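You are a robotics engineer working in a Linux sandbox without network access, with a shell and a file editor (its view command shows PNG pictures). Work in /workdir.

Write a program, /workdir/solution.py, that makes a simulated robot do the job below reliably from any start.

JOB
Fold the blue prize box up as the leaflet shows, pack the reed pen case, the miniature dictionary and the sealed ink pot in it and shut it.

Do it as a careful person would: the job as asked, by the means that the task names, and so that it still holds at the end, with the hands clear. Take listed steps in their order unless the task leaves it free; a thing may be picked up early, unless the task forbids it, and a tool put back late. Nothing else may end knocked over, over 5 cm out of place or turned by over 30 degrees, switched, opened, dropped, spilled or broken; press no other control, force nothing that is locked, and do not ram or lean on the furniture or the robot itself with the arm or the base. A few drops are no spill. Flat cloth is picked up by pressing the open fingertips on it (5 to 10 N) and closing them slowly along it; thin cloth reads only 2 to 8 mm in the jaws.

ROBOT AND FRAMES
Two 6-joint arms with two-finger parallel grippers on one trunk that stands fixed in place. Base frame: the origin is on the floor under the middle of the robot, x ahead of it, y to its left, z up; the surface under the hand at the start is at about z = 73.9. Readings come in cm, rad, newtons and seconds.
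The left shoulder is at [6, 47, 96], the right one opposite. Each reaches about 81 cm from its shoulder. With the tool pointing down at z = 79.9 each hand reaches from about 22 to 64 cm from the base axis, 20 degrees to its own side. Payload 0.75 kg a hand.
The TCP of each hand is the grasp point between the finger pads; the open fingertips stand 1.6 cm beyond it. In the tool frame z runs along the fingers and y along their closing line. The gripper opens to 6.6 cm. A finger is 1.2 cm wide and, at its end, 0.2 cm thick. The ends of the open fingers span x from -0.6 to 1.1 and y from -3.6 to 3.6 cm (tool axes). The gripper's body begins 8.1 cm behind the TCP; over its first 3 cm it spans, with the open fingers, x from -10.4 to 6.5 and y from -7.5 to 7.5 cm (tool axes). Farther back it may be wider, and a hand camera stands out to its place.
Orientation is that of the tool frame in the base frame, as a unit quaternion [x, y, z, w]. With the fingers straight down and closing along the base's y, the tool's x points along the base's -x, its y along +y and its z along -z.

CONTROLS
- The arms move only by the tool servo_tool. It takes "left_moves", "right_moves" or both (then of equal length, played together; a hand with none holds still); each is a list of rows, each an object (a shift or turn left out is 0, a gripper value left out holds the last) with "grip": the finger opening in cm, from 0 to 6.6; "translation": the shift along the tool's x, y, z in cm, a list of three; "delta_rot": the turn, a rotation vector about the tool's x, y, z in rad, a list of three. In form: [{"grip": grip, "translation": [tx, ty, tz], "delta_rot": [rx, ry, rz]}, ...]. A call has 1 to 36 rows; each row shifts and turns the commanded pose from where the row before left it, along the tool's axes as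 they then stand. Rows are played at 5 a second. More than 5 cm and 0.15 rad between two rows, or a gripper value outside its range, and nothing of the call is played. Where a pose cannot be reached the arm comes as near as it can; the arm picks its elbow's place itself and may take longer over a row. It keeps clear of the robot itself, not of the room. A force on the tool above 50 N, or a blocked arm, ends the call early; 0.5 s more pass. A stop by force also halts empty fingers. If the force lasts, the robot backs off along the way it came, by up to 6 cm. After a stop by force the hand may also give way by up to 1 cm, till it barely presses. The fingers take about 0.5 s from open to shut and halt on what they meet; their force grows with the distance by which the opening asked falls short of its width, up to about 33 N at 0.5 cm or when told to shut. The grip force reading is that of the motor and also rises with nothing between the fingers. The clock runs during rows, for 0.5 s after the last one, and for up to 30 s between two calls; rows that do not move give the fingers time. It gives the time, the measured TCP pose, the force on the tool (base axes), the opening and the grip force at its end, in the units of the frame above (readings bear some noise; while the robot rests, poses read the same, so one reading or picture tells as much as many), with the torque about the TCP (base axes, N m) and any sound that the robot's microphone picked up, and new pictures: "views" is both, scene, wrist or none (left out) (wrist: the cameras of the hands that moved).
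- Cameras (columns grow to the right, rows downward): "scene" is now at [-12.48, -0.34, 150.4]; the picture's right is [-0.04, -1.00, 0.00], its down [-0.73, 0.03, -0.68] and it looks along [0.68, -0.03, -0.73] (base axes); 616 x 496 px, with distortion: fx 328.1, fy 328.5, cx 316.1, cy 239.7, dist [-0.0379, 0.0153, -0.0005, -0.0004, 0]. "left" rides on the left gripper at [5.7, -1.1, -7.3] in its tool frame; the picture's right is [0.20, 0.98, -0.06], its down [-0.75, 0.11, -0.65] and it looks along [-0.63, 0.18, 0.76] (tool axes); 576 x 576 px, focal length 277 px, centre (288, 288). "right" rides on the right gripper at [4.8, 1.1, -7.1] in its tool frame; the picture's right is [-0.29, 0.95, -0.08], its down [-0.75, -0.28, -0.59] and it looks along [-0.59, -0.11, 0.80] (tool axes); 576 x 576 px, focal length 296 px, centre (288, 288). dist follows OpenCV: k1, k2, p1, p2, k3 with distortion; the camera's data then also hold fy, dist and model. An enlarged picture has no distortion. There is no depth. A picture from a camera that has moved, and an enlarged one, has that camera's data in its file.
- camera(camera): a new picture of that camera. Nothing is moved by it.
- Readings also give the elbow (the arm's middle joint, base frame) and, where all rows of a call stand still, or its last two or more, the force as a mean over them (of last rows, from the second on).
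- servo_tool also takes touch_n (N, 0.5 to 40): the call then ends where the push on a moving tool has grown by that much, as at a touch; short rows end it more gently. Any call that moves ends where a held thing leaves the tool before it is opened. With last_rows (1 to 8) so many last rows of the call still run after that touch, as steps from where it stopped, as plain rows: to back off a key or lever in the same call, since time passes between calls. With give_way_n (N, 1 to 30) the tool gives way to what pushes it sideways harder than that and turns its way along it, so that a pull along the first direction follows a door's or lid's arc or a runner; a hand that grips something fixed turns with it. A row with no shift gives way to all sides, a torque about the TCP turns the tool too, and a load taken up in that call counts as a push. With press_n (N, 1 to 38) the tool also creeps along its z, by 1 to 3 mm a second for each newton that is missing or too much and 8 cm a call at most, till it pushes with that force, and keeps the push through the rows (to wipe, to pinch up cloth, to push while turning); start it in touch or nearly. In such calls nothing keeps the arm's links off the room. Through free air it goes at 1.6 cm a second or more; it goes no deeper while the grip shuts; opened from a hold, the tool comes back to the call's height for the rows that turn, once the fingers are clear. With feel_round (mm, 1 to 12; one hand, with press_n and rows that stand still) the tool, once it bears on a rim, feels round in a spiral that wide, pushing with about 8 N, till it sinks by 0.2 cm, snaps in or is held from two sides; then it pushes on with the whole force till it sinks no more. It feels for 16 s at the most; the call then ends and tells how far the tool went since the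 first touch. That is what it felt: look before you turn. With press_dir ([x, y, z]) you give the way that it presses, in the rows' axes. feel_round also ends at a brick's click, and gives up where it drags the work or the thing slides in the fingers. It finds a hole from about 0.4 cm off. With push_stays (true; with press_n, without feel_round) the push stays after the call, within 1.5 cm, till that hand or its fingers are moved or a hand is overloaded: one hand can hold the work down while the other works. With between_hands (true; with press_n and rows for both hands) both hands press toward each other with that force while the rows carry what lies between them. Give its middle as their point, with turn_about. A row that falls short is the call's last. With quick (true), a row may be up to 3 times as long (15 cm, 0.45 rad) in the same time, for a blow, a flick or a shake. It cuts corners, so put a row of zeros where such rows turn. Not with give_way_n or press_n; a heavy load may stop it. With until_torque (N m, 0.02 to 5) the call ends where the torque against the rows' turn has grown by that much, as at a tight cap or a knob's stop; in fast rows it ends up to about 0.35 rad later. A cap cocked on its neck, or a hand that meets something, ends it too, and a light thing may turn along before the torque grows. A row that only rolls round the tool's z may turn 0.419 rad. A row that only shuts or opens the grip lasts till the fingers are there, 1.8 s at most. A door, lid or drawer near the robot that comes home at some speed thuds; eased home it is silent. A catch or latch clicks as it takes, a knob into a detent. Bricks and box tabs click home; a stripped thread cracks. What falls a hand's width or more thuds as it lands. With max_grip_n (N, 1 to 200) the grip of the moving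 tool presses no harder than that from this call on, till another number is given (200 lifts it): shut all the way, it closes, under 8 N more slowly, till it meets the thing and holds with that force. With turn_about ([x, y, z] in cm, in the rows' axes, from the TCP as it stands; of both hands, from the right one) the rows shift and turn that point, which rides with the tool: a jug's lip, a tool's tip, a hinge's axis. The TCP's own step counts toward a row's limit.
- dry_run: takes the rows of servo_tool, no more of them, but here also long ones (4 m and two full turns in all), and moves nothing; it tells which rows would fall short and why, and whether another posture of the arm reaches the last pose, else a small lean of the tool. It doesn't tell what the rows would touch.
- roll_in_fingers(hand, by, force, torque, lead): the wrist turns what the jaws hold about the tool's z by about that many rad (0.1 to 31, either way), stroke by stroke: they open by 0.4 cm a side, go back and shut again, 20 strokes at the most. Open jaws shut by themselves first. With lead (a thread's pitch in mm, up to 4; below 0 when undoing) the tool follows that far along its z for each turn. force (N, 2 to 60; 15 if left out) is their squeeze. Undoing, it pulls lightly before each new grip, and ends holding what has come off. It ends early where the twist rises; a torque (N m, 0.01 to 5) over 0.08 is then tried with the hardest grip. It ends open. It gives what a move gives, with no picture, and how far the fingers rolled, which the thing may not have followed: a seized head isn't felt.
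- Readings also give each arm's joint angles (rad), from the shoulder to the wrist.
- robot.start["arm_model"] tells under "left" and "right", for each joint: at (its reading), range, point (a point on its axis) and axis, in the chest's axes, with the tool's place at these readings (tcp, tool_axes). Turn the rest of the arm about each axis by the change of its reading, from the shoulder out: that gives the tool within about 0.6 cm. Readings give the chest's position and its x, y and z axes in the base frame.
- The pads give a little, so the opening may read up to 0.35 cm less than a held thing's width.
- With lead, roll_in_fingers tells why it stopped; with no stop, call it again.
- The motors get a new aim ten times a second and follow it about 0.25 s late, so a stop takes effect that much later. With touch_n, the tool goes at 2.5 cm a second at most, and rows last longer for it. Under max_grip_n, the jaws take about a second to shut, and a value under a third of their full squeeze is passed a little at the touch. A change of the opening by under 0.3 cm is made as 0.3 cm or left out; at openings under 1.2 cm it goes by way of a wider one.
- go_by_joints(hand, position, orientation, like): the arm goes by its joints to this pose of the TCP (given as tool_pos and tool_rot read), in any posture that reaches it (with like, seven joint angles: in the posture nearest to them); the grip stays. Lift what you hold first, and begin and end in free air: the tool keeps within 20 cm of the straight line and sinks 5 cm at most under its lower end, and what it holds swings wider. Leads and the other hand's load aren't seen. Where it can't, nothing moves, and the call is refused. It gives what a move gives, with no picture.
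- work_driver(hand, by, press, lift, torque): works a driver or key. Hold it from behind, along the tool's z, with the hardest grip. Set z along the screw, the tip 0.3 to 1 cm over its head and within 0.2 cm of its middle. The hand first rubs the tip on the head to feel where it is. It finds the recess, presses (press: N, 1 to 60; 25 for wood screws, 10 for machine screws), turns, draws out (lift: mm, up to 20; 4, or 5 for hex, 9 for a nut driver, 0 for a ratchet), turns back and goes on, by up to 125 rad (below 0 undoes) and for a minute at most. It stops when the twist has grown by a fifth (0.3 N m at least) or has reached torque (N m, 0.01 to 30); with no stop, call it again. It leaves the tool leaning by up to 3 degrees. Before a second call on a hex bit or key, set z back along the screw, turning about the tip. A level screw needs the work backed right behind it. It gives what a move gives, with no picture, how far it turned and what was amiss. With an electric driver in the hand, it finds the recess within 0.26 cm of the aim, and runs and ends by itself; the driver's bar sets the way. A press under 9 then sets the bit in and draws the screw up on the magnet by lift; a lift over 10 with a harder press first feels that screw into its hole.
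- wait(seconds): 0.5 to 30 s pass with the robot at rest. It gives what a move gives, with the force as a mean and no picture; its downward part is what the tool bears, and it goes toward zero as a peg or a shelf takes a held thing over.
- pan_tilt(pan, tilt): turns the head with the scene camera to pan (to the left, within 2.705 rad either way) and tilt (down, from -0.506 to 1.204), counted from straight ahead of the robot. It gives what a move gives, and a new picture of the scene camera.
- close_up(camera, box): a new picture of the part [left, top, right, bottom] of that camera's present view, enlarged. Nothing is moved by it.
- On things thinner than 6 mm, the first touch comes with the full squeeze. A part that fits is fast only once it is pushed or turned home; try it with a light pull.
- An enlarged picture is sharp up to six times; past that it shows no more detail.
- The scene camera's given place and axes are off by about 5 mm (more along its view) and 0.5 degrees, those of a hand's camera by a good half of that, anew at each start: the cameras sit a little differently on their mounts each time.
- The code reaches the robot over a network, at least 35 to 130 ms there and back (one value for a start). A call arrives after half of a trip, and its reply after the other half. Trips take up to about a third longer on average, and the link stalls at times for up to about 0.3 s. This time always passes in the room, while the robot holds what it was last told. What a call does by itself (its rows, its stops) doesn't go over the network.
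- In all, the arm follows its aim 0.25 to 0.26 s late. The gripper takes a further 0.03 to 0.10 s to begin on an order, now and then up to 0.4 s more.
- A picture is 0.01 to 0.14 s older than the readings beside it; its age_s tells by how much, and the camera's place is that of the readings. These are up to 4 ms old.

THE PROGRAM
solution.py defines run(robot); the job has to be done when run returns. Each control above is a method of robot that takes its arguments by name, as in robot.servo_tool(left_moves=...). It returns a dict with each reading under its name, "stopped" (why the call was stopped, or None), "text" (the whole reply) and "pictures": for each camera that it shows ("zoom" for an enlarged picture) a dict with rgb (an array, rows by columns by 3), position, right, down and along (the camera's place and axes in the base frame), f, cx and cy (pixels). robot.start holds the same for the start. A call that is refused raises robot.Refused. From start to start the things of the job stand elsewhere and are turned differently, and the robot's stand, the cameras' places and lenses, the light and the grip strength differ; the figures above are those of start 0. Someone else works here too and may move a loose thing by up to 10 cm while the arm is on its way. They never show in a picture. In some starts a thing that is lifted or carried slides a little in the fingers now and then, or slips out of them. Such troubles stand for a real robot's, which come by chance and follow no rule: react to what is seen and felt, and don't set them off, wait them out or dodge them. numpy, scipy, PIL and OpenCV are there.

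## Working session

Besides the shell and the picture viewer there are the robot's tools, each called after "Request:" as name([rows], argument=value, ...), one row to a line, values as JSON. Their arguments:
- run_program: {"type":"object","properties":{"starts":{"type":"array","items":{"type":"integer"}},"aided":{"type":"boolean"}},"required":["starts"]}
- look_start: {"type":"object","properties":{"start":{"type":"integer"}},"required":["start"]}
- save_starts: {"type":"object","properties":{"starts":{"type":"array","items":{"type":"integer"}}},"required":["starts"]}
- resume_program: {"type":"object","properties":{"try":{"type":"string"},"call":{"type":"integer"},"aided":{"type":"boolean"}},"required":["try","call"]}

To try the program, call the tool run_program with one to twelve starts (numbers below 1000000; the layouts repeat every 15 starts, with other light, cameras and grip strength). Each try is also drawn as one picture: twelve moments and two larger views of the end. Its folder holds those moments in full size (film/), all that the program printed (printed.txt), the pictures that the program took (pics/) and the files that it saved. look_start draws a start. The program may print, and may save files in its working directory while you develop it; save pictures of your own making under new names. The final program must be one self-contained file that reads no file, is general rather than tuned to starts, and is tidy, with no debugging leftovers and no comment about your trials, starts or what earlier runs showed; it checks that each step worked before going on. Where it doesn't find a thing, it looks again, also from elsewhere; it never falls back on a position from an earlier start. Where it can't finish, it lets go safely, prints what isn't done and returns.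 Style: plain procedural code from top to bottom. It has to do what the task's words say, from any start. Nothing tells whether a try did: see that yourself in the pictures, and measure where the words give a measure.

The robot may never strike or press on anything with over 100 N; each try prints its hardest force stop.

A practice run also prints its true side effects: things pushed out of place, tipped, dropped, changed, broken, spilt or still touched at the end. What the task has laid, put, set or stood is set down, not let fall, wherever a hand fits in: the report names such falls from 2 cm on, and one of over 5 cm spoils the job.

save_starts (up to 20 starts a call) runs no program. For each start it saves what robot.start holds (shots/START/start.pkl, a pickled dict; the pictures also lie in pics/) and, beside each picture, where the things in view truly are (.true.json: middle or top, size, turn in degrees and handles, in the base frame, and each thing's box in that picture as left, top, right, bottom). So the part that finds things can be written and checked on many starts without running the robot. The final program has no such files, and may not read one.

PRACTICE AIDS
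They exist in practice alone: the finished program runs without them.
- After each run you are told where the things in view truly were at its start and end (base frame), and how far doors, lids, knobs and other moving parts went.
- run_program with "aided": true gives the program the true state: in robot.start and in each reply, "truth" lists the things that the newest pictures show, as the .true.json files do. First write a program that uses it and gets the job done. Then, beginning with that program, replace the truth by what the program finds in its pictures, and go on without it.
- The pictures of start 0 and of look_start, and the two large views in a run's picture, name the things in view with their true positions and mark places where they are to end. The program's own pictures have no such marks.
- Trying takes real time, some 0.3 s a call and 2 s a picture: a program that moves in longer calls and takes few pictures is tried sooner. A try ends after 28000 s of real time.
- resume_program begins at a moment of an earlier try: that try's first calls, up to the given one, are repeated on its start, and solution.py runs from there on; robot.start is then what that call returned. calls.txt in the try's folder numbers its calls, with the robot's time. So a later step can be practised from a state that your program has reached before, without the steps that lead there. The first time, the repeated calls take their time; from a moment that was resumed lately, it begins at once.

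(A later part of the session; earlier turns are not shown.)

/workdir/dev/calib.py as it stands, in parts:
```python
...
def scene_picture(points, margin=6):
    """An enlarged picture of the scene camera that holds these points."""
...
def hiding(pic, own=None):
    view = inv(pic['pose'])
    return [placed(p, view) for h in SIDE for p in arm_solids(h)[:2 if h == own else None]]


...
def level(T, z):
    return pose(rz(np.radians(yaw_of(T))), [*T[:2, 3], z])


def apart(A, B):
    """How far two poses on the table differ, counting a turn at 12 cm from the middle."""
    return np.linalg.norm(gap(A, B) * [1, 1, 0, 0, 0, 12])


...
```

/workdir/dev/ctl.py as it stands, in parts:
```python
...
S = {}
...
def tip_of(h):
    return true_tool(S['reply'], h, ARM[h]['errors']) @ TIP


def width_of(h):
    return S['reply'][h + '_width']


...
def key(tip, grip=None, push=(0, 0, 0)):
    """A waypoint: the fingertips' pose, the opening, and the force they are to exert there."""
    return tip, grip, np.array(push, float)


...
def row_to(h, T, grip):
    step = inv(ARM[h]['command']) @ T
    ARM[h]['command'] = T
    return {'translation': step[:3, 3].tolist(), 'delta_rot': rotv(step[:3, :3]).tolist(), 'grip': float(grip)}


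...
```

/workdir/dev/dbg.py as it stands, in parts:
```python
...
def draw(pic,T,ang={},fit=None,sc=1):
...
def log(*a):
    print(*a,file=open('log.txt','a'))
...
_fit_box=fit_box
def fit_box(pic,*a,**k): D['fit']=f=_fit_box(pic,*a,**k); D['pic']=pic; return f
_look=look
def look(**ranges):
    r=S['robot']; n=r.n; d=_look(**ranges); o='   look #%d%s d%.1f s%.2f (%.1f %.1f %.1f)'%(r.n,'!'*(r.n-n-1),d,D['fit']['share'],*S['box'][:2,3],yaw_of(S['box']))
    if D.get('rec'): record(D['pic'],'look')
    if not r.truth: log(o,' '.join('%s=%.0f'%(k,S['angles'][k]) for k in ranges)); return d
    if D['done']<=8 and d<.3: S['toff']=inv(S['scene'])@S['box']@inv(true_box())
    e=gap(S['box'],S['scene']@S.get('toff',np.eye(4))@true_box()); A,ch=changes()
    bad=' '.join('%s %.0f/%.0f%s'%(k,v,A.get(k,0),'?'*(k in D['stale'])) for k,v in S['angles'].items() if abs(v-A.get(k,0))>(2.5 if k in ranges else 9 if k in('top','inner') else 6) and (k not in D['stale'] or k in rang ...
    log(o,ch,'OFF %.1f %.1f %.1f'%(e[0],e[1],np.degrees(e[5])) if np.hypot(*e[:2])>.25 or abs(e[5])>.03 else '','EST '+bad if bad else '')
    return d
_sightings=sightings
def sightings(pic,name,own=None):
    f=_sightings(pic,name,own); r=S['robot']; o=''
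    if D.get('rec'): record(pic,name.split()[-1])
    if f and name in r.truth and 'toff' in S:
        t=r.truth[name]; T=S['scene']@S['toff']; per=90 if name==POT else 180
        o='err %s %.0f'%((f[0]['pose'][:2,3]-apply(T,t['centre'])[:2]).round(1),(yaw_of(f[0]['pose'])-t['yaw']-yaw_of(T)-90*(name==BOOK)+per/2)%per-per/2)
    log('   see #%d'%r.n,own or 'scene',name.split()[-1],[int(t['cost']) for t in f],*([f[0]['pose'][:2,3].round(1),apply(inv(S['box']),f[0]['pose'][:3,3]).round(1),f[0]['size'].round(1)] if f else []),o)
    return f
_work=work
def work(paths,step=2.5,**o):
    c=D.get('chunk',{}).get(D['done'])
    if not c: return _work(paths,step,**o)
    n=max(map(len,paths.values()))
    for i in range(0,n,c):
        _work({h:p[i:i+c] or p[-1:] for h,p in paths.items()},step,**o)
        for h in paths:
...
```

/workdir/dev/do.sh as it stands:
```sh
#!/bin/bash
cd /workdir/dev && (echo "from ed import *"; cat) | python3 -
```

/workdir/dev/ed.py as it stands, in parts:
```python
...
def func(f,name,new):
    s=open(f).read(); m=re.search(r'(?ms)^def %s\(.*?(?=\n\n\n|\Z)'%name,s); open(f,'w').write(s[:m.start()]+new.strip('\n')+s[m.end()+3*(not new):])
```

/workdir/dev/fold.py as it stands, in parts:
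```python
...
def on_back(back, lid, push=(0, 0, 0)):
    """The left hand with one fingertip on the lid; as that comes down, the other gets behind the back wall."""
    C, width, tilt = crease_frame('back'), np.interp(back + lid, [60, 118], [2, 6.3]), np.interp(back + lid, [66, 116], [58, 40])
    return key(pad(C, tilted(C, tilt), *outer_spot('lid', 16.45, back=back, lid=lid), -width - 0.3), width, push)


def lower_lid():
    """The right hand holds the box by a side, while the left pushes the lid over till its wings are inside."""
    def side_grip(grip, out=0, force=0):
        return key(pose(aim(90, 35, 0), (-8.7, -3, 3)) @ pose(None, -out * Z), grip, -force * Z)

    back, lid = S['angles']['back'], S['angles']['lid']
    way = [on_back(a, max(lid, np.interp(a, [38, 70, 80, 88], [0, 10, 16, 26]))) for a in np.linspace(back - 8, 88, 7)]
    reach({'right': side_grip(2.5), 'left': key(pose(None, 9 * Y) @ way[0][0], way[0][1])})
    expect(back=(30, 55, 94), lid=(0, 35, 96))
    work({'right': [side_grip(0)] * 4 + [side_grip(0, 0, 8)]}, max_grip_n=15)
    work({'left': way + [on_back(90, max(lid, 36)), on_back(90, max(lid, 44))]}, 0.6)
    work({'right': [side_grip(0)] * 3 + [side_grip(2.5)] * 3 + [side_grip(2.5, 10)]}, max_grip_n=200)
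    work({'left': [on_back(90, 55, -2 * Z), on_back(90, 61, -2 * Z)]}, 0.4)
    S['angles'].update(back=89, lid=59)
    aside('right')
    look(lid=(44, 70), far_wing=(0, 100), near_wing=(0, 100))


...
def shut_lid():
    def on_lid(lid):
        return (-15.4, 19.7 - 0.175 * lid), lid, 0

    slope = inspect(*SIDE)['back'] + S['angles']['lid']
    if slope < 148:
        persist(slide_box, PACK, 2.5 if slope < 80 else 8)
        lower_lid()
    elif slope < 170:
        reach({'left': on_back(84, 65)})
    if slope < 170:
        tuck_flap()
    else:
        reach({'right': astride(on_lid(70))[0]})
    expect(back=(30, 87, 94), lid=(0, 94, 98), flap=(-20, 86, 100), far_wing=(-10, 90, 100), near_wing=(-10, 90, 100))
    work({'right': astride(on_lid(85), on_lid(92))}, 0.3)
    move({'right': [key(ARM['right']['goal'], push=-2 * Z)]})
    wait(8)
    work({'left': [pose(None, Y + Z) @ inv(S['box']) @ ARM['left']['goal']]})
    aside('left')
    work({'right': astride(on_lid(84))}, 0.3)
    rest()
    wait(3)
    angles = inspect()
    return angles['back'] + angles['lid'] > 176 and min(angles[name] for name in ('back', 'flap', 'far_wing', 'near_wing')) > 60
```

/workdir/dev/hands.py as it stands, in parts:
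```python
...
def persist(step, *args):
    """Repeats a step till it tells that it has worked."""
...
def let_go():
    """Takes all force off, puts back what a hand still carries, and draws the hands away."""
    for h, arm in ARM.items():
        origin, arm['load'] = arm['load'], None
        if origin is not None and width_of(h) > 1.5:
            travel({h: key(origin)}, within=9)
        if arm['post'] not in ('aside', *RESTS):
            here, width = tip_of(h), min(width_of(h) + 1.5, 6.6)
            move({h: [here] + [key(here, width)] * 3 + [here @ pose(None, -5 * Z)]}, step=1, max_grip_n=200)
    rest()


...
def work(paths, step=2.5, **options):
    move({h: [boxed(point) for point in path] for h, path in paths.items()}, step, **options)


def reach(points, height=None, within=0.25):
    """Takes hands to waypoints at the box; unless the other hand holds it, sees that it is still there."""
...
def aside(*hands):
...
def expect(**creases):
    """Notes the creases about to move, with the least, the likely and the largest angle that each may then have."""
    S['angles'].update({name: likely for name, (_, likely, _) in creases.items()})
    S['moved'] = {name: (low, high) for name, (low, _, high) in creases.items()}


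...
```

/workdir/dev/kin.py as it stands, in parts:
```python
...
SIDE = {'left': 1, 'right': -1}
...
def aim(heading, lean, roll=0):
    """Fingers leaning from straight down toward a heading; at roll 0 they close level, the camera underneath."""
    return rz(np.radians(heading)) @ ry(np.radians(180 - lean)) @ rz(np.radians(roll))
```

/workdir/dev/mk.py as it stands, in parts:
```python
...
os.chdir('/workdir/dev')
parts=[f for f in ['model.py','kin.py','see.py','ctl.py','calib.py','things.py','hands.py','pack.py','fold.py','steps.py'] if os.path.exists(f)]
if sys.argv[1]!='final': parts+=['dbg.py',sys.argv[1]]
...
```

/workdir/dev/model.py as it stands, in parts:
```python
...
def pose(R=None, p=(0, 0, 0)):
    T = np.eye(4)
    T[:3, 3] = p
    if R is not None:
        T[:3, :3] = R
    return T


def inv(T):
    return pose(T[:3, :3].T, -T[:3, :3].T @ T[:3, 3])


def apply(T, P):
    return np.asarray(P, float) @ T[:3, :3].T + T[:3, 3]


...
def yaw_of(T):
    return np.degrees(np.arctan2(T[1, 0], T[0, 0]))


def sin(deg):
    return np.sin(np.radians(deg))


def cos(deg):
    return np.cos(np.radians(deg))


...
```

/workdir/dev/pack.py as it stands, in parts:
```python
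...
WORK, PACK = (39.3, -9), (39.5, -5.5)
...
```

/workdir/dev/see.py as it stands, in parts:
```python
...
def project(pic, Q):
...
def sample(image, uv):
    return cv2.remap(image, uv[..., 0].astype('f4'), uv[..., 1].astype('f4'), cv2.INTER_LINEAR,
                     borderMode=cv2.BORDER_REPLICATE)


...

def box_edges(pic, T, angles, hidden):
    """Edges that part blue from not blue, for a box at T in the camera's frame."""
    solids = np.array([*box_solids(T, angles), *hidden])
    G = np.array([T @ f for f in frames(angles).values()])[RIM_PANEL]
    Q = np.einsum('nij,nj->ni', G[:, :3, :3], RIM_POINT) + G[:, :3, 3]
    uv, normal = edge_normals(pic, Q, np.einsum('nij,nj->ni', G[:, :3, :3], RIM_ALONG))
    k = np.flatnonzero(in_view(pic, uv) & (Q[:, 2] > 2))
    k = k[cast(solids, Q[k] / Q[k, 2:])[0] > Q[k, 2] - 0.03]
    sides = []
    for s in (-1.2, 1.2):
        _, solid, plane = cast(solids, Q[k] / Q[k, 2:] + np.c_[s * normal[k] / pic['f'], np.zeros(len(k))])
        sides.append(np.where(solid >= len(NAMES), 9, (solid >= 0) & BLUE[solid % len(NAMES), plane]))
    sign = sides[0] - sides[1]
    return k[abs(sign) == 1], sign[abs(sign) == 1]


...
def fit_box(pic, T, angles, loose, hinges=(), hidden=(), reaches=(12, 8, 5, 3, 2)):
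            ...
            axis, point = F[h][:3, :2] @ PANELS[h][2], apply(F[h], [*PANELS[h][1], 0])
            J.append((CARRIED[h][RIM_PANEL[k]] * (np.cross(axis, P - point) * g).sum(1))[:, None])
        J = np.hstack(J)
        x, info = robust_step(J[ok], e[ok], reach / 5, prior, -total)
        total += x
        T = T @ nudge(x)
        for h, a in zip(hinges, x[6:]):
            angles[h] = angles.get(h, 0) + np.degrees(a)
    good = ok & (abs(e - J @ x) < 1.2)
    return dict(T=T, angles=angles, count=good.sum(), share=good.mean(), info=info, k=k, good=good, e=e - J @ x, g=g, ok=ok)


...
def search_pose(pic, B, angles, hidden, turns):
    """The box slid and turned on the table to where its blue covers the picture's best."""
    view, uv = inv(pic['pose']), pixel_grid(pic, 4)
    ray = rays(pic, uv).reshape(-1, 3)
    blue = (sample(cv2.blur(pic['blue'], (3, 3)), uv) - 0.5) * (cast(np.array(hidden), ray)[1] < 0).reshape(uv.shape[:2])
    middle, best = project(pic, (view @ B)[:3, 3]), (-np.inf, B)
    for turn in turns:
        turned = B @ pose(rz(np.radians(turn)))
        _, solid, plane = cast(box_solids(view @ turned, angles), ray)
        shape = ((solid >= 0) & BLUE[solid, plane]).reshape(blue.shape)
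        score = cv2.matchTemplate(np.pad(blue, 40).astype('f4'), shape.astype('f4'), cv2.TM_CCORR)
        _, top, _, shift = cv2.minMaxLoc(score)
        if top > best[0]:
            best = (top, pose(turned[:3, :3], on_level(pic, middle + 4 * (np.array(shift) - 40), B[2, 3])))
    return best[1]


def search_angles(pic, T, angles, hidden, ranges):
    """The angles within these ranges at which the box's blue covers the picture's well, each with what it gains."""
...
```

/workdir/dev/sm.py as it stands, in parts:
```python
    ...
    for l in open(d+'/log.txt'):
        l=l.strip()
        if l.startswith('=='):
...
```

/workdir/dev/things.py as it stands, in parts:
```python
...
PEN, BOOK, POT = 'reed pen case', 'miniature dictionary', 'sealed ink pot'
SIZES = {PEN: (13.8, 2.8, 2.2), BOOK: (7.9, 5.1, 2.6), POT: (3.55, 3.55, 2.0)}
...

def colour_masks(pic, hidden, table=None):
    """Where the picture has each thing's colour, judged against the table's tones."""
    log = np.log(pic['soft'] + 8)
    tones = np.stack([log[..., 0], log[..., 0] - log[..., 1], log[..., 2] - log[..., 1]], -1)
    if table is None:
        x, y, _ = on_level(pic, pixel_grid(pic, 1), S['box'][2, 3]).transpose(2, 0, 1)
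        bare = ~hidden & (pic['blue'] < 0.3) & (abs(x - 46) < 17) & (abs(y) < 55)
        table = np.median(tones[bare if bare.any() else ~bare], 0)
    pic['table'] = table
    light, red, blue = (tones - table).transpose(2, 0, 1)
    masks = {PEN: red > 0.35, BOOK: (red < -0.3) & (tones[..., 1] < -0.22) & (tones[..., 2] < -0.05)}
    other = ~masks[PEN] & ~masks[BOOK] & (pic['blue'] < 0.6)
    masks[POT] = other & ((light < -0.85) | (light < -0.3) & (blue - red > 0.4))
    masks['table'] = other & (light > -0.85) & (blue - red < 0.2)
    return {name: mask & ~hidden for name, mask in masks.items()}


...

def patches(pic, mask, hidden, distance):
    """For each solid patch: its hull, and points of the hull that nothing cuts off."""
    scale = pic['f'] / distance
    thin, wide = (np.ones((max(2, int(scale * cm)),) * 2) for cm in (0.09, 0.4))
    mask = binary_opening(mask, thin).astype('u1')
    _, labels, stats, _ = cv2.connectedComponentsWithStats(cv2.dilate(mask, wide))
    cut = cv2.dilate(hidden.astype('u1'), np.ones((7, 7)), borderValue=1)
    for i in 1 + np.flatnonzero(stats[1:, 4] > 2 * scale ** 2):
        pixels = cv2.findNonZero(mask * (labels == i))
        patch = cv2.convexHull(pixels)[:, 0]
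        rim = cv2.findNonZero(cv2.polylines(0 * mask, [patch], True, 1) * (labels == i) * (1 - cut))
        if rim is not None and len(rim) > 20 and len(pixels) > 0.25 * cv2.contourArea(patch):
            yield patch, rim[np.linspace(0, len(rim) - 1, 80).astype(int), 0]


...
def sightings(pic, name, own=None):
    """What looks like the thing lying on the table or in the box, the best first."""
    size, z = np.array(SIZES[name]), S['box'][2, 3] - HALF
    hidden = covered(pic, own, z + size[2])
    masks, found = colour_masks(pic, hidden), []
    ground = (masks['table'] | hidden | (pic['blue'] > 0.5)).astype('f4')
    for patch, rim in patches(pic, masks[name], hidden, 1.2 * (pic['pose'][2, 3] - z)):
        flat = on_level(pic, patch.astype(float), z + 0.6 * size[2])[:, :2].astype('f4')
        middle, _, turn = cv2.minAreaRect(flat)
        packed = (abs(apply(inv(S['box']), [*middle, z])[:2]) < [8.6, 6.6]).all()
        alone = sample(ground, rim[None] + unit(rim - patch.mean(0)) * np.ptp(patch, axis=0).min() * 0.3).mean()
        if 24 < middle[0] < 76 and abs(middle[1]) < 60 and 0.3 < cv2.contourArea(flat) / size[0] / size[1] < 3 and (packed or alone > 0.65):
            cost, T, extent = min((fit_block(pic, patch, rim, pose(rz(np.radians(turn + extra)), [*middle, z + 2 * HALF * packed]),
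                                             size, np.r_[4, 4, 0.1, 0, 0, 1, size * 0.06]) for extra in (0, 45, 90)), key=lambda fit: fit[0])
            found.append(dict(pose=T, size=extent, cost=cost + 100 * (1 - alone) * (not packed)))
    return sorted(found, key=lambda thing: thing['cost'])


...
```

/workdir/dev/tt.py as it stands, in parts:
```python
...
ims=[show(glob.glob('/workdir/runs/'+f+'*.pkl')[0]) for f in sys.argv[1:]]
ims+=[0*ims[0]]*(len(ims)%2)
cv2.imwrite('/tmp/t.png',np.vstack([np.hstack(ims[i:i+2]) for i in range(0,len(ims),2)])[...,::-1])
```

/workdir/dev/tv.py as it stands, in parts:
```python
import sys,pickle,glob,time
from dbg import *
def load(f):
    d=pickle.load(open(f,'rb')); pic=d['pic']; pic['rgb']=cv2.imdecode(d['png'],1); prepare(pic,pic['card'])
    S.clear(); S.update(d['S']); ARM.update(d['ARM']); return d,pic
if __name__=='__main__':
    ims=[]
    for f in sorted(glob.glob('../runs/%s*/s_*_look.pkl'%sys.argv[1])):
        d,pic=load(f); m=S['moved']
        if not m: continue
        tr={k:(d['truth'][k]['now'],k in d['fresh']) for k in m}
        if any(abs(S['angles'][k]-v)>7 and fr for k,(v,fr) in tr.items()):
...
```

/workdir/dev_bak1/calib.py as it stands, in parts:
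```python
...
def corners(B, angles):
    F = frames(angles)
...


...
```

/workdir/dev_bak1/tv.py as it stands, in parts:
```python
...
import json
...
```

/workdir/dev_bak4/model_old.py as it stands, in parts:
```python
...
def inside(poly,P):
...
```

```bash
cd /workdir; python3 dev/sm.py 065_start35 7 10 | cut -c1-400; grep -E "see #.*pot" runs/065_start40/log.txt | sed -n '2,7p' | cut -c1-120;  python3 dev/sm.py 065_start42 5 5 | cut -c1-300; python3 dev/sm.py 065_start42 24 29 | sed 's/EST top 90\/[0-9]* inner 90\/[0-9]*//g; s/top 90\/[0-9]* inner 90\/[0-9]*//g; s/| *|/|/g' | cut -c1-500
```

```text
##### 065_start35
7 slide_box #40 | d2.6 | FAILED slide_box
7 slide_box #49 | d1.1
9 start_fold near #87 | d1.2 near=19
10 start_fold far #103 | d1.0 | d0.8 | FAILED start_fold far
10 start_fold far #131 | d0.7 | FAILED start_fold far
10 start_fold far #146 | d0.6 | FAILED start_fold far
10 start_fold far #165 | d0.5 | FAILED start_fold far
10 start_fold far #184 | d1.2 | d0.4 | FAILED start_fold far
   see #36 scene pot [55, 60] [ 59.4 -35.9] [ 19.7 -16.5  -0.1] [3.9 5.2 2. ] err [24.4 -0.6] -28
   see #37 scene pot [] 
   see #38 scene pot [48, 873] [ 34.9 -35. ] [ -4.6 -19.5  -0.1] [3.6 3.5 2. ] err [-0.1  0.2] 3
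   see #60 scene pot [38] [ 34.9 -35. ] [ -4.6 -19.5  -0.1] [3.7 3.5 2. ] err [-0.1  0.2] 3
   see #64 right pot [] 
   see #68 scene pot [38] [ 34.9 -35. ] [ -4.7 -19.5  -0.1] [3.5 3.6 2. ] err [-0.2  0.2] 2
##### 065_start42
5 make_room dictionary #39 | dictionary->[45.9, -45.5, 75.0] -82.0 0 | ERROR make_room dictionary it is no longer there | dictionary->[45.6, -48.4, 75.0] -80.0 0
5 make_room dictionary #46 | s[] | s[83]err [ 1.8 -1.5] 0
##### 065_start42
24 fold_wall flap #404 | ins e(0.0 -0.2 0.1) p6 | (flap=48 lid=15) | flap=26 lid=0 EST top 90/81 flap 23/26 | FAILED fold_wall flap
24 fold_wall flap #414 | ins e(0.1 -0.0 0.0) p7 | (flap=50 lid=13) | flap=28 lid=0 EST top 90/81 flap 25/28 | FAILED fold_wall flap
24 fold_wall flap #423 | ins e(0.2 0.2 0.1) p11 | (flap=59 lid=10) | flap=32 lid=0 EST top 90/81 | FAILED fold_wall flap
24 fold_wall flap #433 | ins e(-0.0 -0.0 0.0) p9 | (flap=105 lid=5) | flap=61 lid=0 EST top 90/81
25 raise_back #442 | EST top 90/81 | EST top 90/81 | EST top 90/81 | (inner=100 lid=9) | back=45 lid=0 
26 pack case #463 | CHECK 467 {'left far': -0.5} | CHECK 470 {'left far': -1.1} | CHECK 472 {'left far': -2.0} | case->[39.5, -1.1, 91.8] 1.0 1 | case->[39.3, -1.1, 75.2] 0.0 0 | 
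27 pack dictionary #490 | dictionary->[36.6, -6.6, 80.6] -90.0 0 | dictionary->[36.6, -6.7, 75.3] -89.0 0 | d0.4 
28 pack pot #515 | pot->[44.0, -6.7, 80.8] -179.0 1 | pot->[44.2, -7.0, 75.7] -179.0 0 | s[31, 108, 4166]err [ 0.8 -0. ] 1 | 
29 shut_lid #545 |  | ERROR shut_lid the box is not to be made out
```

```bash
cd /workdir/dev && python3 tt.py 065_start40/s_064_pot 065_start40/s_038_pot && cp /tmp/t.png /tmp/a.png; sed -n '/^== 29/,$p' ../runs/065_start42/log.txt | cut -c1-130 | head; sed -n '546,570p' ../runs/065_start42/calls.txt | cut -c1-60 | tr '\n' ';'; ls ../runs/065_start42/pics | tail -56 | grep png | tr '\n' ' '; cat sheet.py
```

```text
['065_start40', 's_064_pot.pkl'] right [] {'centre': [34.9, -35.3, 76.2], 'size': [3.9, 3.9, 3.1], 'yaw': -122.0, 'tilt': 0}
['065_start40', 's_038_pot.pkl'] None [(48, array([ 34.9, -35. ,  74.5]), array([3.6, 3.5, 2. ])), (873, array([ 29. , -22. ,  74.5]), array([3.6, 3.6, 2. ]))] {'centre': [34.9, -35.3, 76.2], 'size': [3.9, 3.9, 3.1], 'yaw': -122.0, 'tilt': 0}
== 29 shut_lid  #545 t1010 real 946
   look #546 d0.0 s0.64 (39.6 -5.8 0.8)   EST top 90/79 inner 90/100
   look #548 d0.0 s0.64 (39.6 -5.8 0.9)   EST top 90/79 inner 90/100
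   look #553 d0.0 s0.68 (39.6 -5.8 0.8)   EST top 90/79 inner 90/100
   ERROR shut_lid  the box is not to be made out
546 1011.0 s close_up;547 1015.1 s servo_tool;548 1015.2 s close_up;549 1017.4 s servo_tool;550 1018.1 s servo_tool;551 1018.9 s servo_tool;552 1019.7 s servo_tool;553 1019.7 s close_up;554 1022.0 s servo_tool;555 1029.8 s servo_tool;556 1030.6 s servo_tool;557 1034.0 s servo_tool;558 1035.5 s servo_tool;559 1042.1 s servo_tool;560 1042.2 s close_up;561 1042.5 s close_up;562 1043.2 s close_up;563 1043.5 s close_up;564 1044.5 s close_up;565 1047.3 s servo_tool;566 1051.8 s servo_tool;567 1051.8 s close_up;568 1053.3 s close_up;569 1054.2 s close_up;570 1055.7 s close_up;599_zoom.png 601_zoom.png 606_zoom.png 613_zoom.png 614_zoom.png 616_zoom.png 617_zoom.png 618_zoom.png 621_zoom.png 622_zoom.png 623_zoom.png 624_zoom.png 625_zoom.png 626_zoom.png 627_zoom.png 628_zoom.png 629_zoom.png 630_zoom.png 631_zoom.png 632_zoom.png 633_zoom.png 634_zoom.png 635_zoom.png 636_zoom.png 637_zoom.png 638_zoom.png 639_zoom.png 640_zoom.png import sys,glob
from PIL import Image, ImageDraw
# usage: sheet.py out cols scale files...
out,cols,sc=sys.argv[1],int(sys.argv[2]),float(sys.argv[3]); fs=sys.argv[4:]
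ims=[Image.open(f).convert('RGB') for f in fs]
w=int(max(i.width for i in ims)*sc); h=int(max(i.height for i in ims)*sc)
W=Image.new('RGB',(w*cols,h*((len(ims)+cols-1)//cols)))
for k,i in enumerate(ims):
    i=i.resize((int(i.width*sc),int(i.height*sc)),Image.LANCZOS).point(lambda v:int(255*(v/255)**0.7))
    ImageDraw.Draw(i).text((3,3),fs[k].split('/')[-1],fill=(255,255,0))
    W.paste(i,((k%cols)*w,(k//cols)*h))
W.save(out)
```

```bash
cd /workdir && python3 - <<'E'
import cv2,numpy as np
a=cv2.imread('/tmp/a.png')
b=np.hstack([cv2.resize(cv2.imread('runs/065_start42/pics/%d_zoom.png'%n),(520,420),interpolation=cv2.INTER_AREA) for n in (613,621)])
cv2.imwrite('/tmp/t.png',np.vstack([a,b]))
E
```

```text
(no output)
```

View /tmp/t.png

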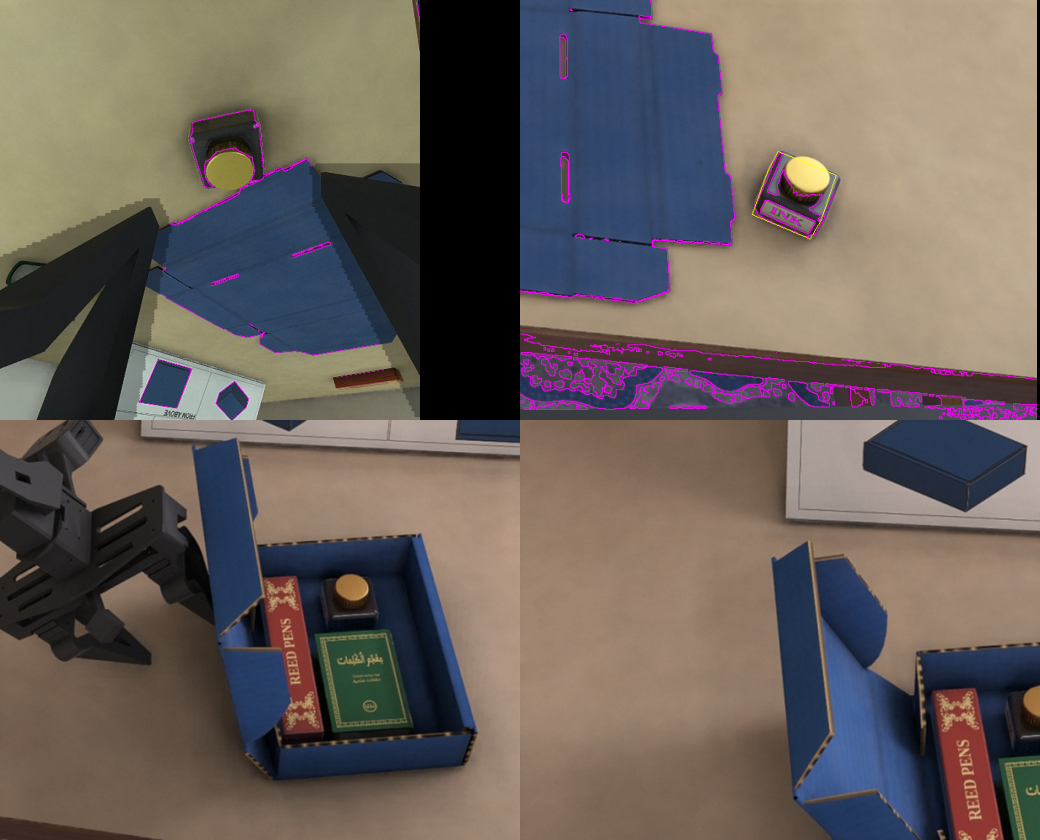

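```bash
cd /workdir && sed -i "s/(2.5 if k in ranges else 9 if k in('top','inner') else 6)/(99 if k in('top','inner') and S['angles']['front']>80 else 2.5 if k in ranges else 9 if k in('top','inner') else 6)/" dev/dbg.py && sed -i "s|^        l=l.strip()|        l=re.sub(r'EST *\$','',re.sub(r'(top\|inner) 90/\\\\d+\\\\?? ?','',l.strip())).strip()|" dev/sm.py && for s in 31 36 37 41 42 43; do echo "-- $s: $(python3 dev/sm.py 065_start$s 18 18 | tail -n +2 | sed 's/\[[0-9]* [0-9]*s\]//g; s/stopped in row.*tool/lost/; s/EST[^|]*//g; s/[a-z]*_fe=[0-9]* *//g; s/\(near\|far\|front\)=[0-9]* *//g' | cut -c1-200)"; grep -hE "s0\.(4|5[0-4])|!" runs/065_start$s/log.txt | cut -c1-130; done; python3 dev/sm.py 065_start43 6 6 | cut -c1-250; python3 dev/sm.py 065_start43 11 17 | grep -E "^(11|15|17)" | cut -c1-330;  python3 dev/sm.py 065_start37 22 22 | cut -c1-250; python3 dev/sm.py 065_start36 27 27 | cut -c1-250; python3 dev/sm.py 065_start42 21 21 | cut -c1-250
```

```text
-- 31: 18 roll_front #255 |  lost |  heard: click, click | inner=93 top=86 | | inner=89 top=90 | ()
-- 36: 18 roll_front #252 |  heard: click, click | inner=99 top=80 | | inner=91 top=89 | ()
   look #433 d0.1 s0.45 (39.6 -5.7 -0.9)   
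   look #439!!!! d0.1 s0.47 (39.6 -5.7 -0.8)   
   look #453 d0.1 s0.47 (39.6 -5.6 -0.8)   
-- 37: 18 roll_front #263 |  lost |  heard: click, click | d0.6 inner=89 top=90 | | ()
-- 41: 18 roll_front #249 |  lost |  heard: click, click | d0.8 inner=86 top=93 | | ()
-- 42: 18 roll_front #271 |  heard: click, click | d0.6 inner=102 top=77 | | inner=97 top=82 | () | inner=96 top=84
-- 43: 18 roll_front #305 |  lost |  heard: click, click | inner=96 top=83 | | inner=94 top=85 | ()
##### 065_start43
6 make_room pot #55 | s[22, 294]err [-0.1 -0.1] 4 | r[23]err [0.4 0.2] -1 | CHECK 62 {'right q5': -0.6} | [65 94s] stopped in row 8 (right hand): the held thing left the tool | pot->[38.6, -43.0, 76.7] -68.0 0
6 make_room pot #69 | s[50, 293]err [-0.3 0.1] -1 | s[110]err [-12.5 37.3] -30 | s[31, 32]err [-11.9 37.6] -6 | s[]
11 fold_wall near #158 | CHECK 168 {'hands': -0.3} | ins e(-0.0 0.0 0.0) p12 | (near=156 near_be=-62 near_fe=-62) | near=92 near_be=-33 EST near_fe -33/-62?
15 fold_ear near_be #217 | (near=89 near_be=145) | near=92 near_be=68 | FAILED fold_ear near_be
15 fold_ear near_be #236 | (near=88 near_be=144) | near=92 near_be=69 | FAILED fold_ear near_be
15 fold_ear near_be #245 | (near=89 near_be=145) | near=86 near_be=86
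17 raise_front #267 | far_be=86 | [283 531s] stopped in row 6 (right hand): 50 N  | d0.6 inner=15 EST top 10/0 inner 5/15 | EST top 10/0 inner 5/15 | EST top 10/0 | EST top 10/0 | EST top 10/0 | (far_fe=93 front=91 inner=40 near_fe=95 top=22) | far_fe=87 front=52 inner=20 near_fe=89 top=10 EST front 49/52 top 25/10 inner 8/20
##### 065_start37
22 fold_wall near_wing #353 | ins e(0.1 0.4 -0.2) p12 | (near_wing=78) | d3.5 near_wing=43 | FAILED fold_wall near_wing
22 fold_wall near_wing #372 | d1.3 | inner=90 top=88 | ins e(0.1 -0.1 0.0) p2 | (near_wing=162) | near_wing=96
##### 065_start36
27 pack dictionary #433 | !!!! s0.47 | dictionary->[36.6, -7.5, 81.2] -92.0 1 | s0.47 | dictionary->[36.7, -7.4, 76.1] -91.0 0 | ERROR pack dictionary the box is not to be made out
##### 065_start42
21 start_fold flap #352 | d1.8 flap=19
```

```bash
cd /workdir/dev && grep -E "see #.*pot" ../runs/065_start43/log.txt | sed -n '6,16p' | cut -c1-110; python3 tt.py 065_start43/s_07[3-4]_pot && cp /tmp/t.png /tmp/a.png; python3 - <<'E'
from tv import *
import dbg
d,pic=load('../runs/065_start36/s_433_look.pkl')
f=dbg._fit_box(pic,inv(pic['pose'])@S['box'],S['angles'],[2,2,.01,.001,.001,.1],hidden=hiding(pic),reaches=(3,2))
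print(f['share'],f['count'],pic['card'],{k:round(v) for k,v in S['angles'].items()})
im=draw(pic,f['T'],S['angles'],f); im=cv2.resize(im,(int(im.shape[1]*620/im.shape[0]),620),interpolation=cv2.INTER_AREA)[...,::-1]
a=np.zeros((620,520,3),'u1'); a[:420]=cv2.imread('/tmp/a.png')[:,:520]
cv2.imwrite('/tmp/t.png',np.hstack([im,a]))
E
```

```text
   see #59 right pot [23] [ 32.9 -35.1] [ -4.2 -19.6  -0.2] [2.8 3.5 1.8] err [0.4 0.2] -1
   see #70 scene pot [50, 293] [ 38.5 -42.9] [  1.4 -27.3  -0.2] [3.  3.4 2.1] err [-0.3  0.1] -1
   see #72 scene pot [110] [26.2 -5.7] [-11.3   9.8  -0.1] [3.5 5.2 2. ] err [-12.5  37.3] -30
   see #72 scene pot [31, 32] [26.8 -5.5] [-10.8  10.   -0.2] [3.5 2.8 2. ] err [-11.9  37.6] -6
   see #73 scene pot [] 
   see #74 scene pot [48] [ 38.5 -42.9] [  1.4 -27.3  -0.2] [3.  3.4 2.1] err [-0.2  0.1] -1
   see #524 scene pot [58] [ 38.5 -42.9] [ -0.8 -37.5  -0.2] [3.4 3.  2.1] err [-0.   0.1] 0
   see #528 right pot [24] [ 38.6 -43.1] [ -0.7 -37.7  -0.2] [3.3 3.3 2. ] err [ 0.1 -0.1] -0
   see #551 scene pot [23, 61] [44.9 -6.7] [ 5.3 -1.2  0.1] [3.5 3.5 2. ] err [ 0.7 -0.1] -0
['065_start43', 's_073_pot.pkl'] None [] {'centre': [38.6, -43.0, 76.7], 'size': [3.6, 3.6, 3.5], 'yaw': -68.0, 'tilt': 0}
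0.45454545454545453 240 0.2524231 {'front': 90, 'top': 90, 'inner': 90, 'back': 46, 'lid': 1, 'flap': 57, 'far': 90, 'far_fe': 90, 'far_be': 86, 'far_wing': 102, 'near': 90, 'near_fe': 90, 'near_be': 86, 'near_wing': 91}
```

View /tmp/t.png

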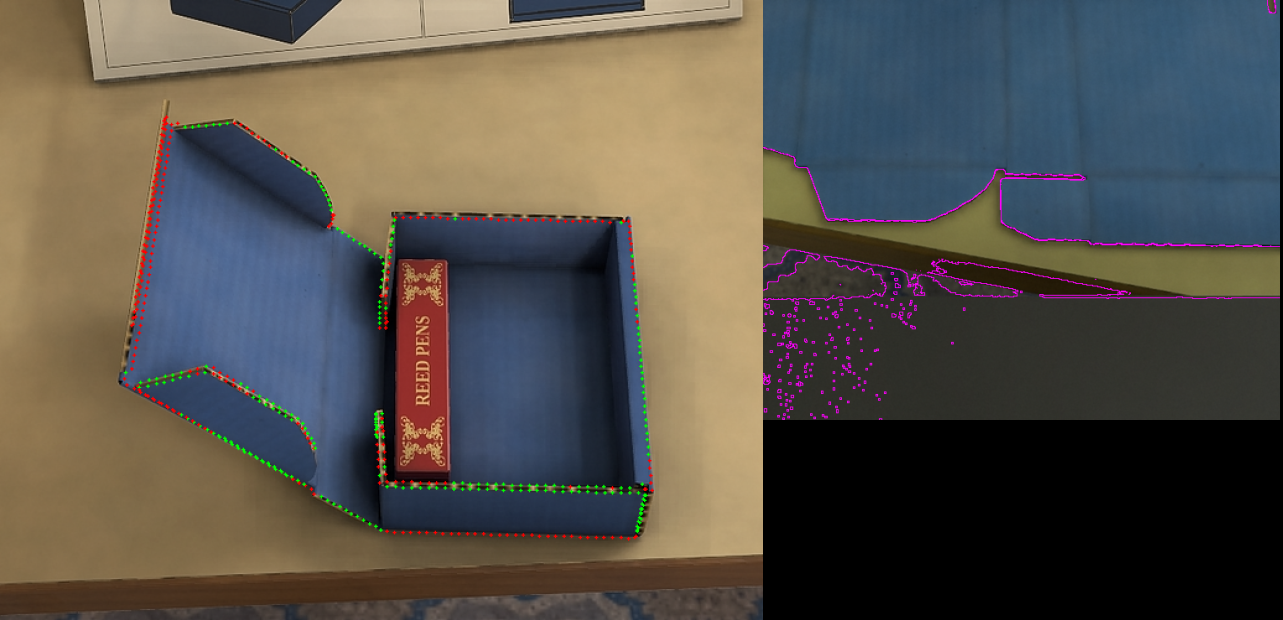

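```bash
cd /workdir && dev/do.sh <<'E'
sub('ctl.py',"'grip': float(grip)}","'grip': float(np.clip(grip, 0, 6.6))}")
sub('hands.py',"min(width_of(h) + 1.5, 6.6)","width_of(h) + 1.5")
sub('see.py',"good = ok & (abs(e - J @ x) < 1.2)","good = ok & (abs(e - J @ x) < max(1.2, 0.1 * pic['f'] / max(T[2, 3], 50)))")
sub('things.py','''    masks['table'] =''','''    card = cv2.dilate(cv2.erode((pic['blue'] > 0.6).astype('u1'), kernel(pic, 1)), kernel(pic, 2))
    masks[POT] &= (card == 0) | binary_opening(masks[POT], kernel(pic, 0.55))
    masks['table'] =''')
sub('things.py','''def colour_masks(''','''def pixels_per_cm(pic):
    return pic['f'] / 1.2 / (pic['pose'][2, 3] - S['box'][2, 3])


def kernel(pic, cm):
    return np.ones((max(2, int(pixels_per_cm(pic) * cm)),) * 2)


def colour_masks(''')
sub('things.py','''def patches(pic, mask, hidden, distance):''','''def patches(pic, mask, hidden):''')
sub('things.py','''    scale = pic['f'] / distance
    thin, wide = (np.ones((max(2, int(scale * cm)),) * 2) for cm in (0.09, 0.4))
    mask = binary_opening(mask, thin).astype('u1')
''','''    mask = binary_opening(mask, kernel(pic, 0.09)).astype('u1')
''')
sub('things.py',"cv2.dilate(mask, wide)","cv2.dilate(mask, kernel(pic, 0.4))")
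sub('things.py',"2 * scale ** 2","2 * pixels_per_cm(pic) ** 2")
sub('things.py',", hidden, 1.2 * (pic['pose'][2, 3] - z)):",", hidden):")
sub('see.py','''to where its blue covers the picture's best."""''','''to where its blue covers the picture's best, after the score of that."""''')
sub('see.py',"    return best[1]\n\n\ndef search_angles","    return best\n\n\ndef search_angles")
func('calib.py','look','''
def look(**ranges):
    """Finds the box anew, and the angles of the creases named, each within its range. Tells how far the box has moved."""
    before, loose, guess = S['box'], [2, 2, 0.01, 0.001, 0.001, 0.1], (S['box'], S['angles'])
    lids = [dict(back=back, lid=lid) for back, lid in ((0, 0), (45, 0), (54, 25), (54, 52), (87, 70), (87, 94))
            if 'back' in ranges and ranges['back'][0] <= back <= ranges['back'][1] and lid <= ranges['lid'][1]]
    for margin, turn in ((14, 9), (55, 45), (14, 9), (110, 90), (14, 9)):
        pic = scene_picture(np.concatenate([corners(guess[0], {**guess[1], **lid}) for lid in [{}] + lids]), margin)
        hidden = hiding(pic)
        _, B, angles = max(((*search_pose(pic, guess[0], angles, hidden, range(-turn, turn + 1, 3)), angles)
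                            for angles in [{**guess[1], **lid} for lid in [{}] + lids]), key=lambda found: found[0])
        T, best = fit_box(pic, inv(pic['pose']) @ B, angles, loose, hidden=hidden, reaches=(12, 7, 4, 2))['T'], [(0, angles)]
        for names in [('back', 'lid')] + [[name] for name in ranges]:
            if set(names) <= set(ranges):
                found = [(score + gain, angles) for score, start in best
                         for gain, angles in search_angles(pic, T, start, hidden, {name: ranges[name] for name in names})]
                best = sorted(found, key=lambda item: -item[0])[:3]
        fit = fit_box(pic, T, best[0][1], loose, list(ranges), hidden, reaches=(8, 5, 3, 2, 2))
        if fit['share'] > 0.45:
            last, guess = guess[0], (level(pic['pose'] @ fit['T'], before[2, 3]), angles)
            if turn == 9 and apart(last, guess[0]) < 4.5:
                S.update(box=guess[0], angles=fit['angles'])
                return apart(before, S['box'])
    raise RuntimeError('the box is not to be made out')
''')
func('fold.py','lower_lid','''
def lower_lid():
    """The right hand's fingertips stop the box from sliding, while the left pushes the lid over till its wings are inside."""
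    def stop(v):
        return key(pose(aim(90, 48), (0, v, 3.4)), 6.6)

    back, lid = S['angles']['back'], S['angles']['lid']
    way = [on_back(a, max(lid, np.interp(a, [38, 70, 80, 88], [0, 10, 16, 26]))) for a in np.linspace(back - 8, 88, 7)]
    reach({'right': stop(-8.3), 'left': key(pose(None, 9 * Y) @ way[0][0], way[0][1])})
    expect(back=(30, 55, 94), lid=(0, 35, 96))
    work({'right': [stop(-7.1)]}, 0.4)
    work({'left': way + [on_back(90, max(lid, a), -force * (Y + Z)) for a, force in ((36, 1), (44, 1.5), (55, 1.5), (63, 1.5))]}, 0.5)
    work({'right': [stop(-13)]}, 1)
    S['angles'].update(back=89, lid=61)
    aside('right')
    look(lid=(44, 72), far_wing=(0, 100), near_wing=(0, 100))
''')
sub('fold.py',"    if slope < 148:\n        persist(slide_box, PACK, 2.5 if slope < 80 else 8)","    if slope < 148:\n        persist(slide_box, PACK, 2.5 if slope < 80 else 9)")
E
cd dev; cat tl.py; cat > ts.py <<'E'
# ts.py RUNGLOB name : re-runs sightings offline on recorded close pictures
import sys
from tv import *
import dbg
from multiprocessing import Pool
def one(f):
    cv2.setNumThreads(1); d,pic=load(f); name=[n for n in SIZES if n.endswith(sys.argv[2])][0]
    own=next((h for h in SIDE if np.linalg.norm(pic['pose'][:3,3]-tip_of(h)[:3,3])<15),None)
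    if name not in d['fresh'] or 'toff' not in S or (not own and pic['f']<1500): return None
    t=d['fresh'][name]; T=S['scene']@S['toff']; p=apply(T,t['centre']); rr=dbg._sightings(pic,name,own); per=90 if name==POT else 180
    if not rr: return f[8:],own,[9,9,9,999]
    return f[8:],own,[*(rr[0]['pose'][:2,3]-p[:2]),(yaw_of(rr[0]['pose'])-t['yaw']-yaw_of(T)-90*(name==BOOK)+per/2)%per-per/2,rr[0]['cost']]
with Pool(2) as p: R=[r for r in p.map(one,sorted(glob.glob('../runs/%s/s_*_%s.pkl'%tuple(sys.argv[1:3])))) if r]
for hand in (0,1):
    A=np.array([r[2] for r in R if bool(r[1])==hand]); print('hand' if hand else 'scene',len(A),np.median(A,0),np.percentile(abs(A),90,axis=0))
for f,o,e in R:
    if np.hypot(*e[:2])>(.6 if o else 1) or abs(e[2])>7 or e[3]>68: print(f,o,np.round(e,1))
E
python3 ts.py '0[56][58]*' pot
```

```text
# tl.py RUNGLOB : re-run look() on recorded pictures with moved creases, compare with truth
from tv import *
import calib,dbg
from multiprocessing import Pool
def one(f):
    d,pic=load(f); m=S['moved']
    if not m: return ''
    old=dict(S['angles'])
    for k,(lo,hi) in m.items():
        if k[-3:] in('_fe','_be') and hi<=5: m[k]=(-40,4); S['angles'][k]=-12
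        elif k in('near','far') and hi>100: S['angles'][k]=86
    calib.scene_picture=lambda *a:pic; t=time.time()
    try: dbg._look(**m)
    except RuntimeError: return f+' LOST\n'
    tr={k:(d['truth'][k]['now'],k in d['fresh']) for k in m}
    if any(abs(S['angles'][k]-(v if fr else old[k]))>4 for k,(v,fr) in tr.items()):
        return f[8:]+' %.1fs '%(time.time()-t)+' '.join('%s %.0f>%.0f/%.0f%s'%(k,old[k],S['angles'][k],v,'?'*(not fr)) for k,(v,fr) in tr.items())+'\n'
    return '.'
print(''.join(Pool(8).map(one,sorted(sum((glob.glob('../runs/%s*/s_*_look.pkl'%a) for a in sys.argv[1:]),[])))))
scene 77 [-0.15  0.23  1.24 38.38] [  9.   9.   9. 999.]
hand 23 [-0.09  0.02  0.37 22.5 ] [ 0.42  0.31  3.6  53.07]
058_start16/s_037_pot.pkl None [  2.8  -1.1  -3.1 126.6]
058_start16/s_043_pot.pkl None [  2.7  -1.1  -2.4 125.8]
058_start16/s_044_pot.pkl None [-0.1  0.3  3.  79.2]
058_start16/s_045_pot.pkl None [  9   9   9 999]
058_start16/s_050_pot.pkl right [13.  -0.9  9.3 36.9]
058_start16/s_051_pot.pkl None [  9   9   9 999]
058_start16/s_052_pot.pkl None [ -1.8   1.  -22.2  45. ]
058_start16/s_053_pot.pkl None [-0.9  0.4 -3.5 50.1]
058_start16/s_057_pot.pkl None [-0.1  0.3  2.4 68.1]
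058_start18/s_037_pot.pkl None [-0.1  0.3  2.5 72.4]
058_start18/s_054_pot.pkl None [-0.1  0.3 -1.3 77.4]
058_start29/s_038_pot.pkl None [  9   9   9 999]
058_start29/s_039_pot.pkl None [ 32.4 -13.8 -43.7 262.8]
065_start31/s_038_pot.pkl None [ 0.1  0.4  1.6 80. ]
065_start31/s_495_pot.pkl None [-12.8  -0.1  -0.6  24.8]
065_start36/s_039_pot.pkl None [ -29.5  -20.6   18.  1589.3]
065_start36/s_468_pot.pkl None [-15.4  -8.8   5.9   6.8]
065_start36/s_472_pot.pkl right [-0.2  0.4  5.1 69.4]
065_start36/s_489_pot.pkl None [-12.8   0.2   2.3  23.5]
065_start40/s_037_pot.pkl None [  9   9   9 999]
065_start41/s_037_pot.pkl None [  9   9   9 999]
065_start41/s_479_pot.pkl None [-13.2   0.4   0.1  15.2]
065_start42/s_038_pot.pkl None [  9   9   9 999]
065_start43/s_037_pot.pkl None [  9   9   9 999]
065_start43/s_073_pot.pkl None [  9   9   9 999]
```

```bash
cd /workdir/dev && cat > /tmp/c.py <<'E'
import sys; sys.path.insert(0,'/workdir/dev')
from tv import *
import dbg
from multiprocessing import Pool
def one(f):
    cv2.setNumThreads(1); d,pic=load(f); name=POT
    own=next((h for h in SIDE if np.linalg.norm(pic['pose'][:3,3]-tip_of(h)[:3,3])<15),None)
    if name not in d['truth'] or 'toff' not in S: return []
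    p=apply(S['scene']@S['toff'],d['truth'][name]['centre']); out=[]
    for r in dbg._sightings(pic,name,own):
        if r['cost']>300: continue
        P=np.array([[.6*cos(a),.6*sin(a),3.3] for a in range(0,360,30)])
        c=np.log(np.median(sample(pic['soft'],project(pic,apply(inv(pic['pose'])@r['pose'],P))[None])[0],0)+8)
        t=np.array([c[0],c[0]-c[1],c[2]-c[1]])
        out.append([np.linalg.norm(r['pose'][:2,3]-p[:2])<2.5,2 if own else pic['f']>1500,r['cost'],*t,*(t-pic['table'])])
    return out
with Pool(2) as p: A=np.array(sum(p.map(one,sorted(glob.glob('../runs/0[56][58]*/s_*_pot.pkl'))),[]))
for k in (0,1,2):
  for t in (1,0):
    B=A[(A[:,0]==t)&(A[:,1]==k),2:]
    if len(B): print(k,t,len(B),'min',B.min(0),'max',B.max(0))
print(np.sort(A[A[:,0]==1,5])[-8:],np.sort(A[A[:,0]==0,5])[:8])
print(A[(A[:,0]==0)&(A[:,5]<-.4)&(A[:,3]>4.7)])
E
python3 /tmp/c.py
```

```text
0 1 14 min [15.14  3.93 -0.08 -0.73 -0.93 -0.09 -0.44] max [140.24   5.55   0.37  -0.16   0.55   0.19   0.04]
0 0 9 min [26.78  3.88 -0.59 -0.36 -1.27 -0.67 -0.21] max [283.51   4.71  -0.03   0.17  -0.35  -0.14   0.53]
1 1 65 min [ 8.77  4.07 -0.09 -0.96 -0.86 -0.1  -0.71] max [80.04  5.57  0.36 -0.19  0.54  0.17  0.09]
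1 0 13 min [ 6.8   3.62 -0.51 -0.8  -1.72 -0.54 -0.43] max [294.65   5.12   0.49   0.09   0.07   0.38   0.33]
2 1 23 min [ 3.67  4.87  0.06 -0.84 -0.28 -0.01 -0.62] max [69.37  5.51  0.34 -0.47  0.38  0.19 -0.21]
2 0 2 min [36.91  3.7  -0.46 -0.22 -1.2  -0.6  -0.19] max [134.08   3.93   0.04   0.01  -0.98  -0.11   0.04]
[-0.24 -0.24 -0.22 -0.19 -0.19 -0.19 -0.18 -0.16] [-0.8  -0.52 -0.45 -0.45 -0.41 -0.36 -0.35 -0.35]
[[  0.     1.   293.19   4.76   0.05  -0.52  -0.29   0.03  -0.07]]
```

```bash
cd /workdir/dev && sed -i 's/520/400/g; s/420/320/g; s/len(ims)%2/-len(ims)%3/; s/i:i+2/i:i+3/; s/len(ims),2)/len(ims),3)/; s/,{k:v for k,v in d\[.truth.\].get(name,{}).items() if k in(.centre.,.size.,.yaw.,.tilt.)}//' tt.py && python3 tt.py 065_start36/s_489_pot 058_start16/s_052_pot 058_start16/s_044_pot 065_start31/s_038_pot 065_start36/s_468_pot 058_start18/s_054_pot >/dev/null
```

```text
(no output)
```

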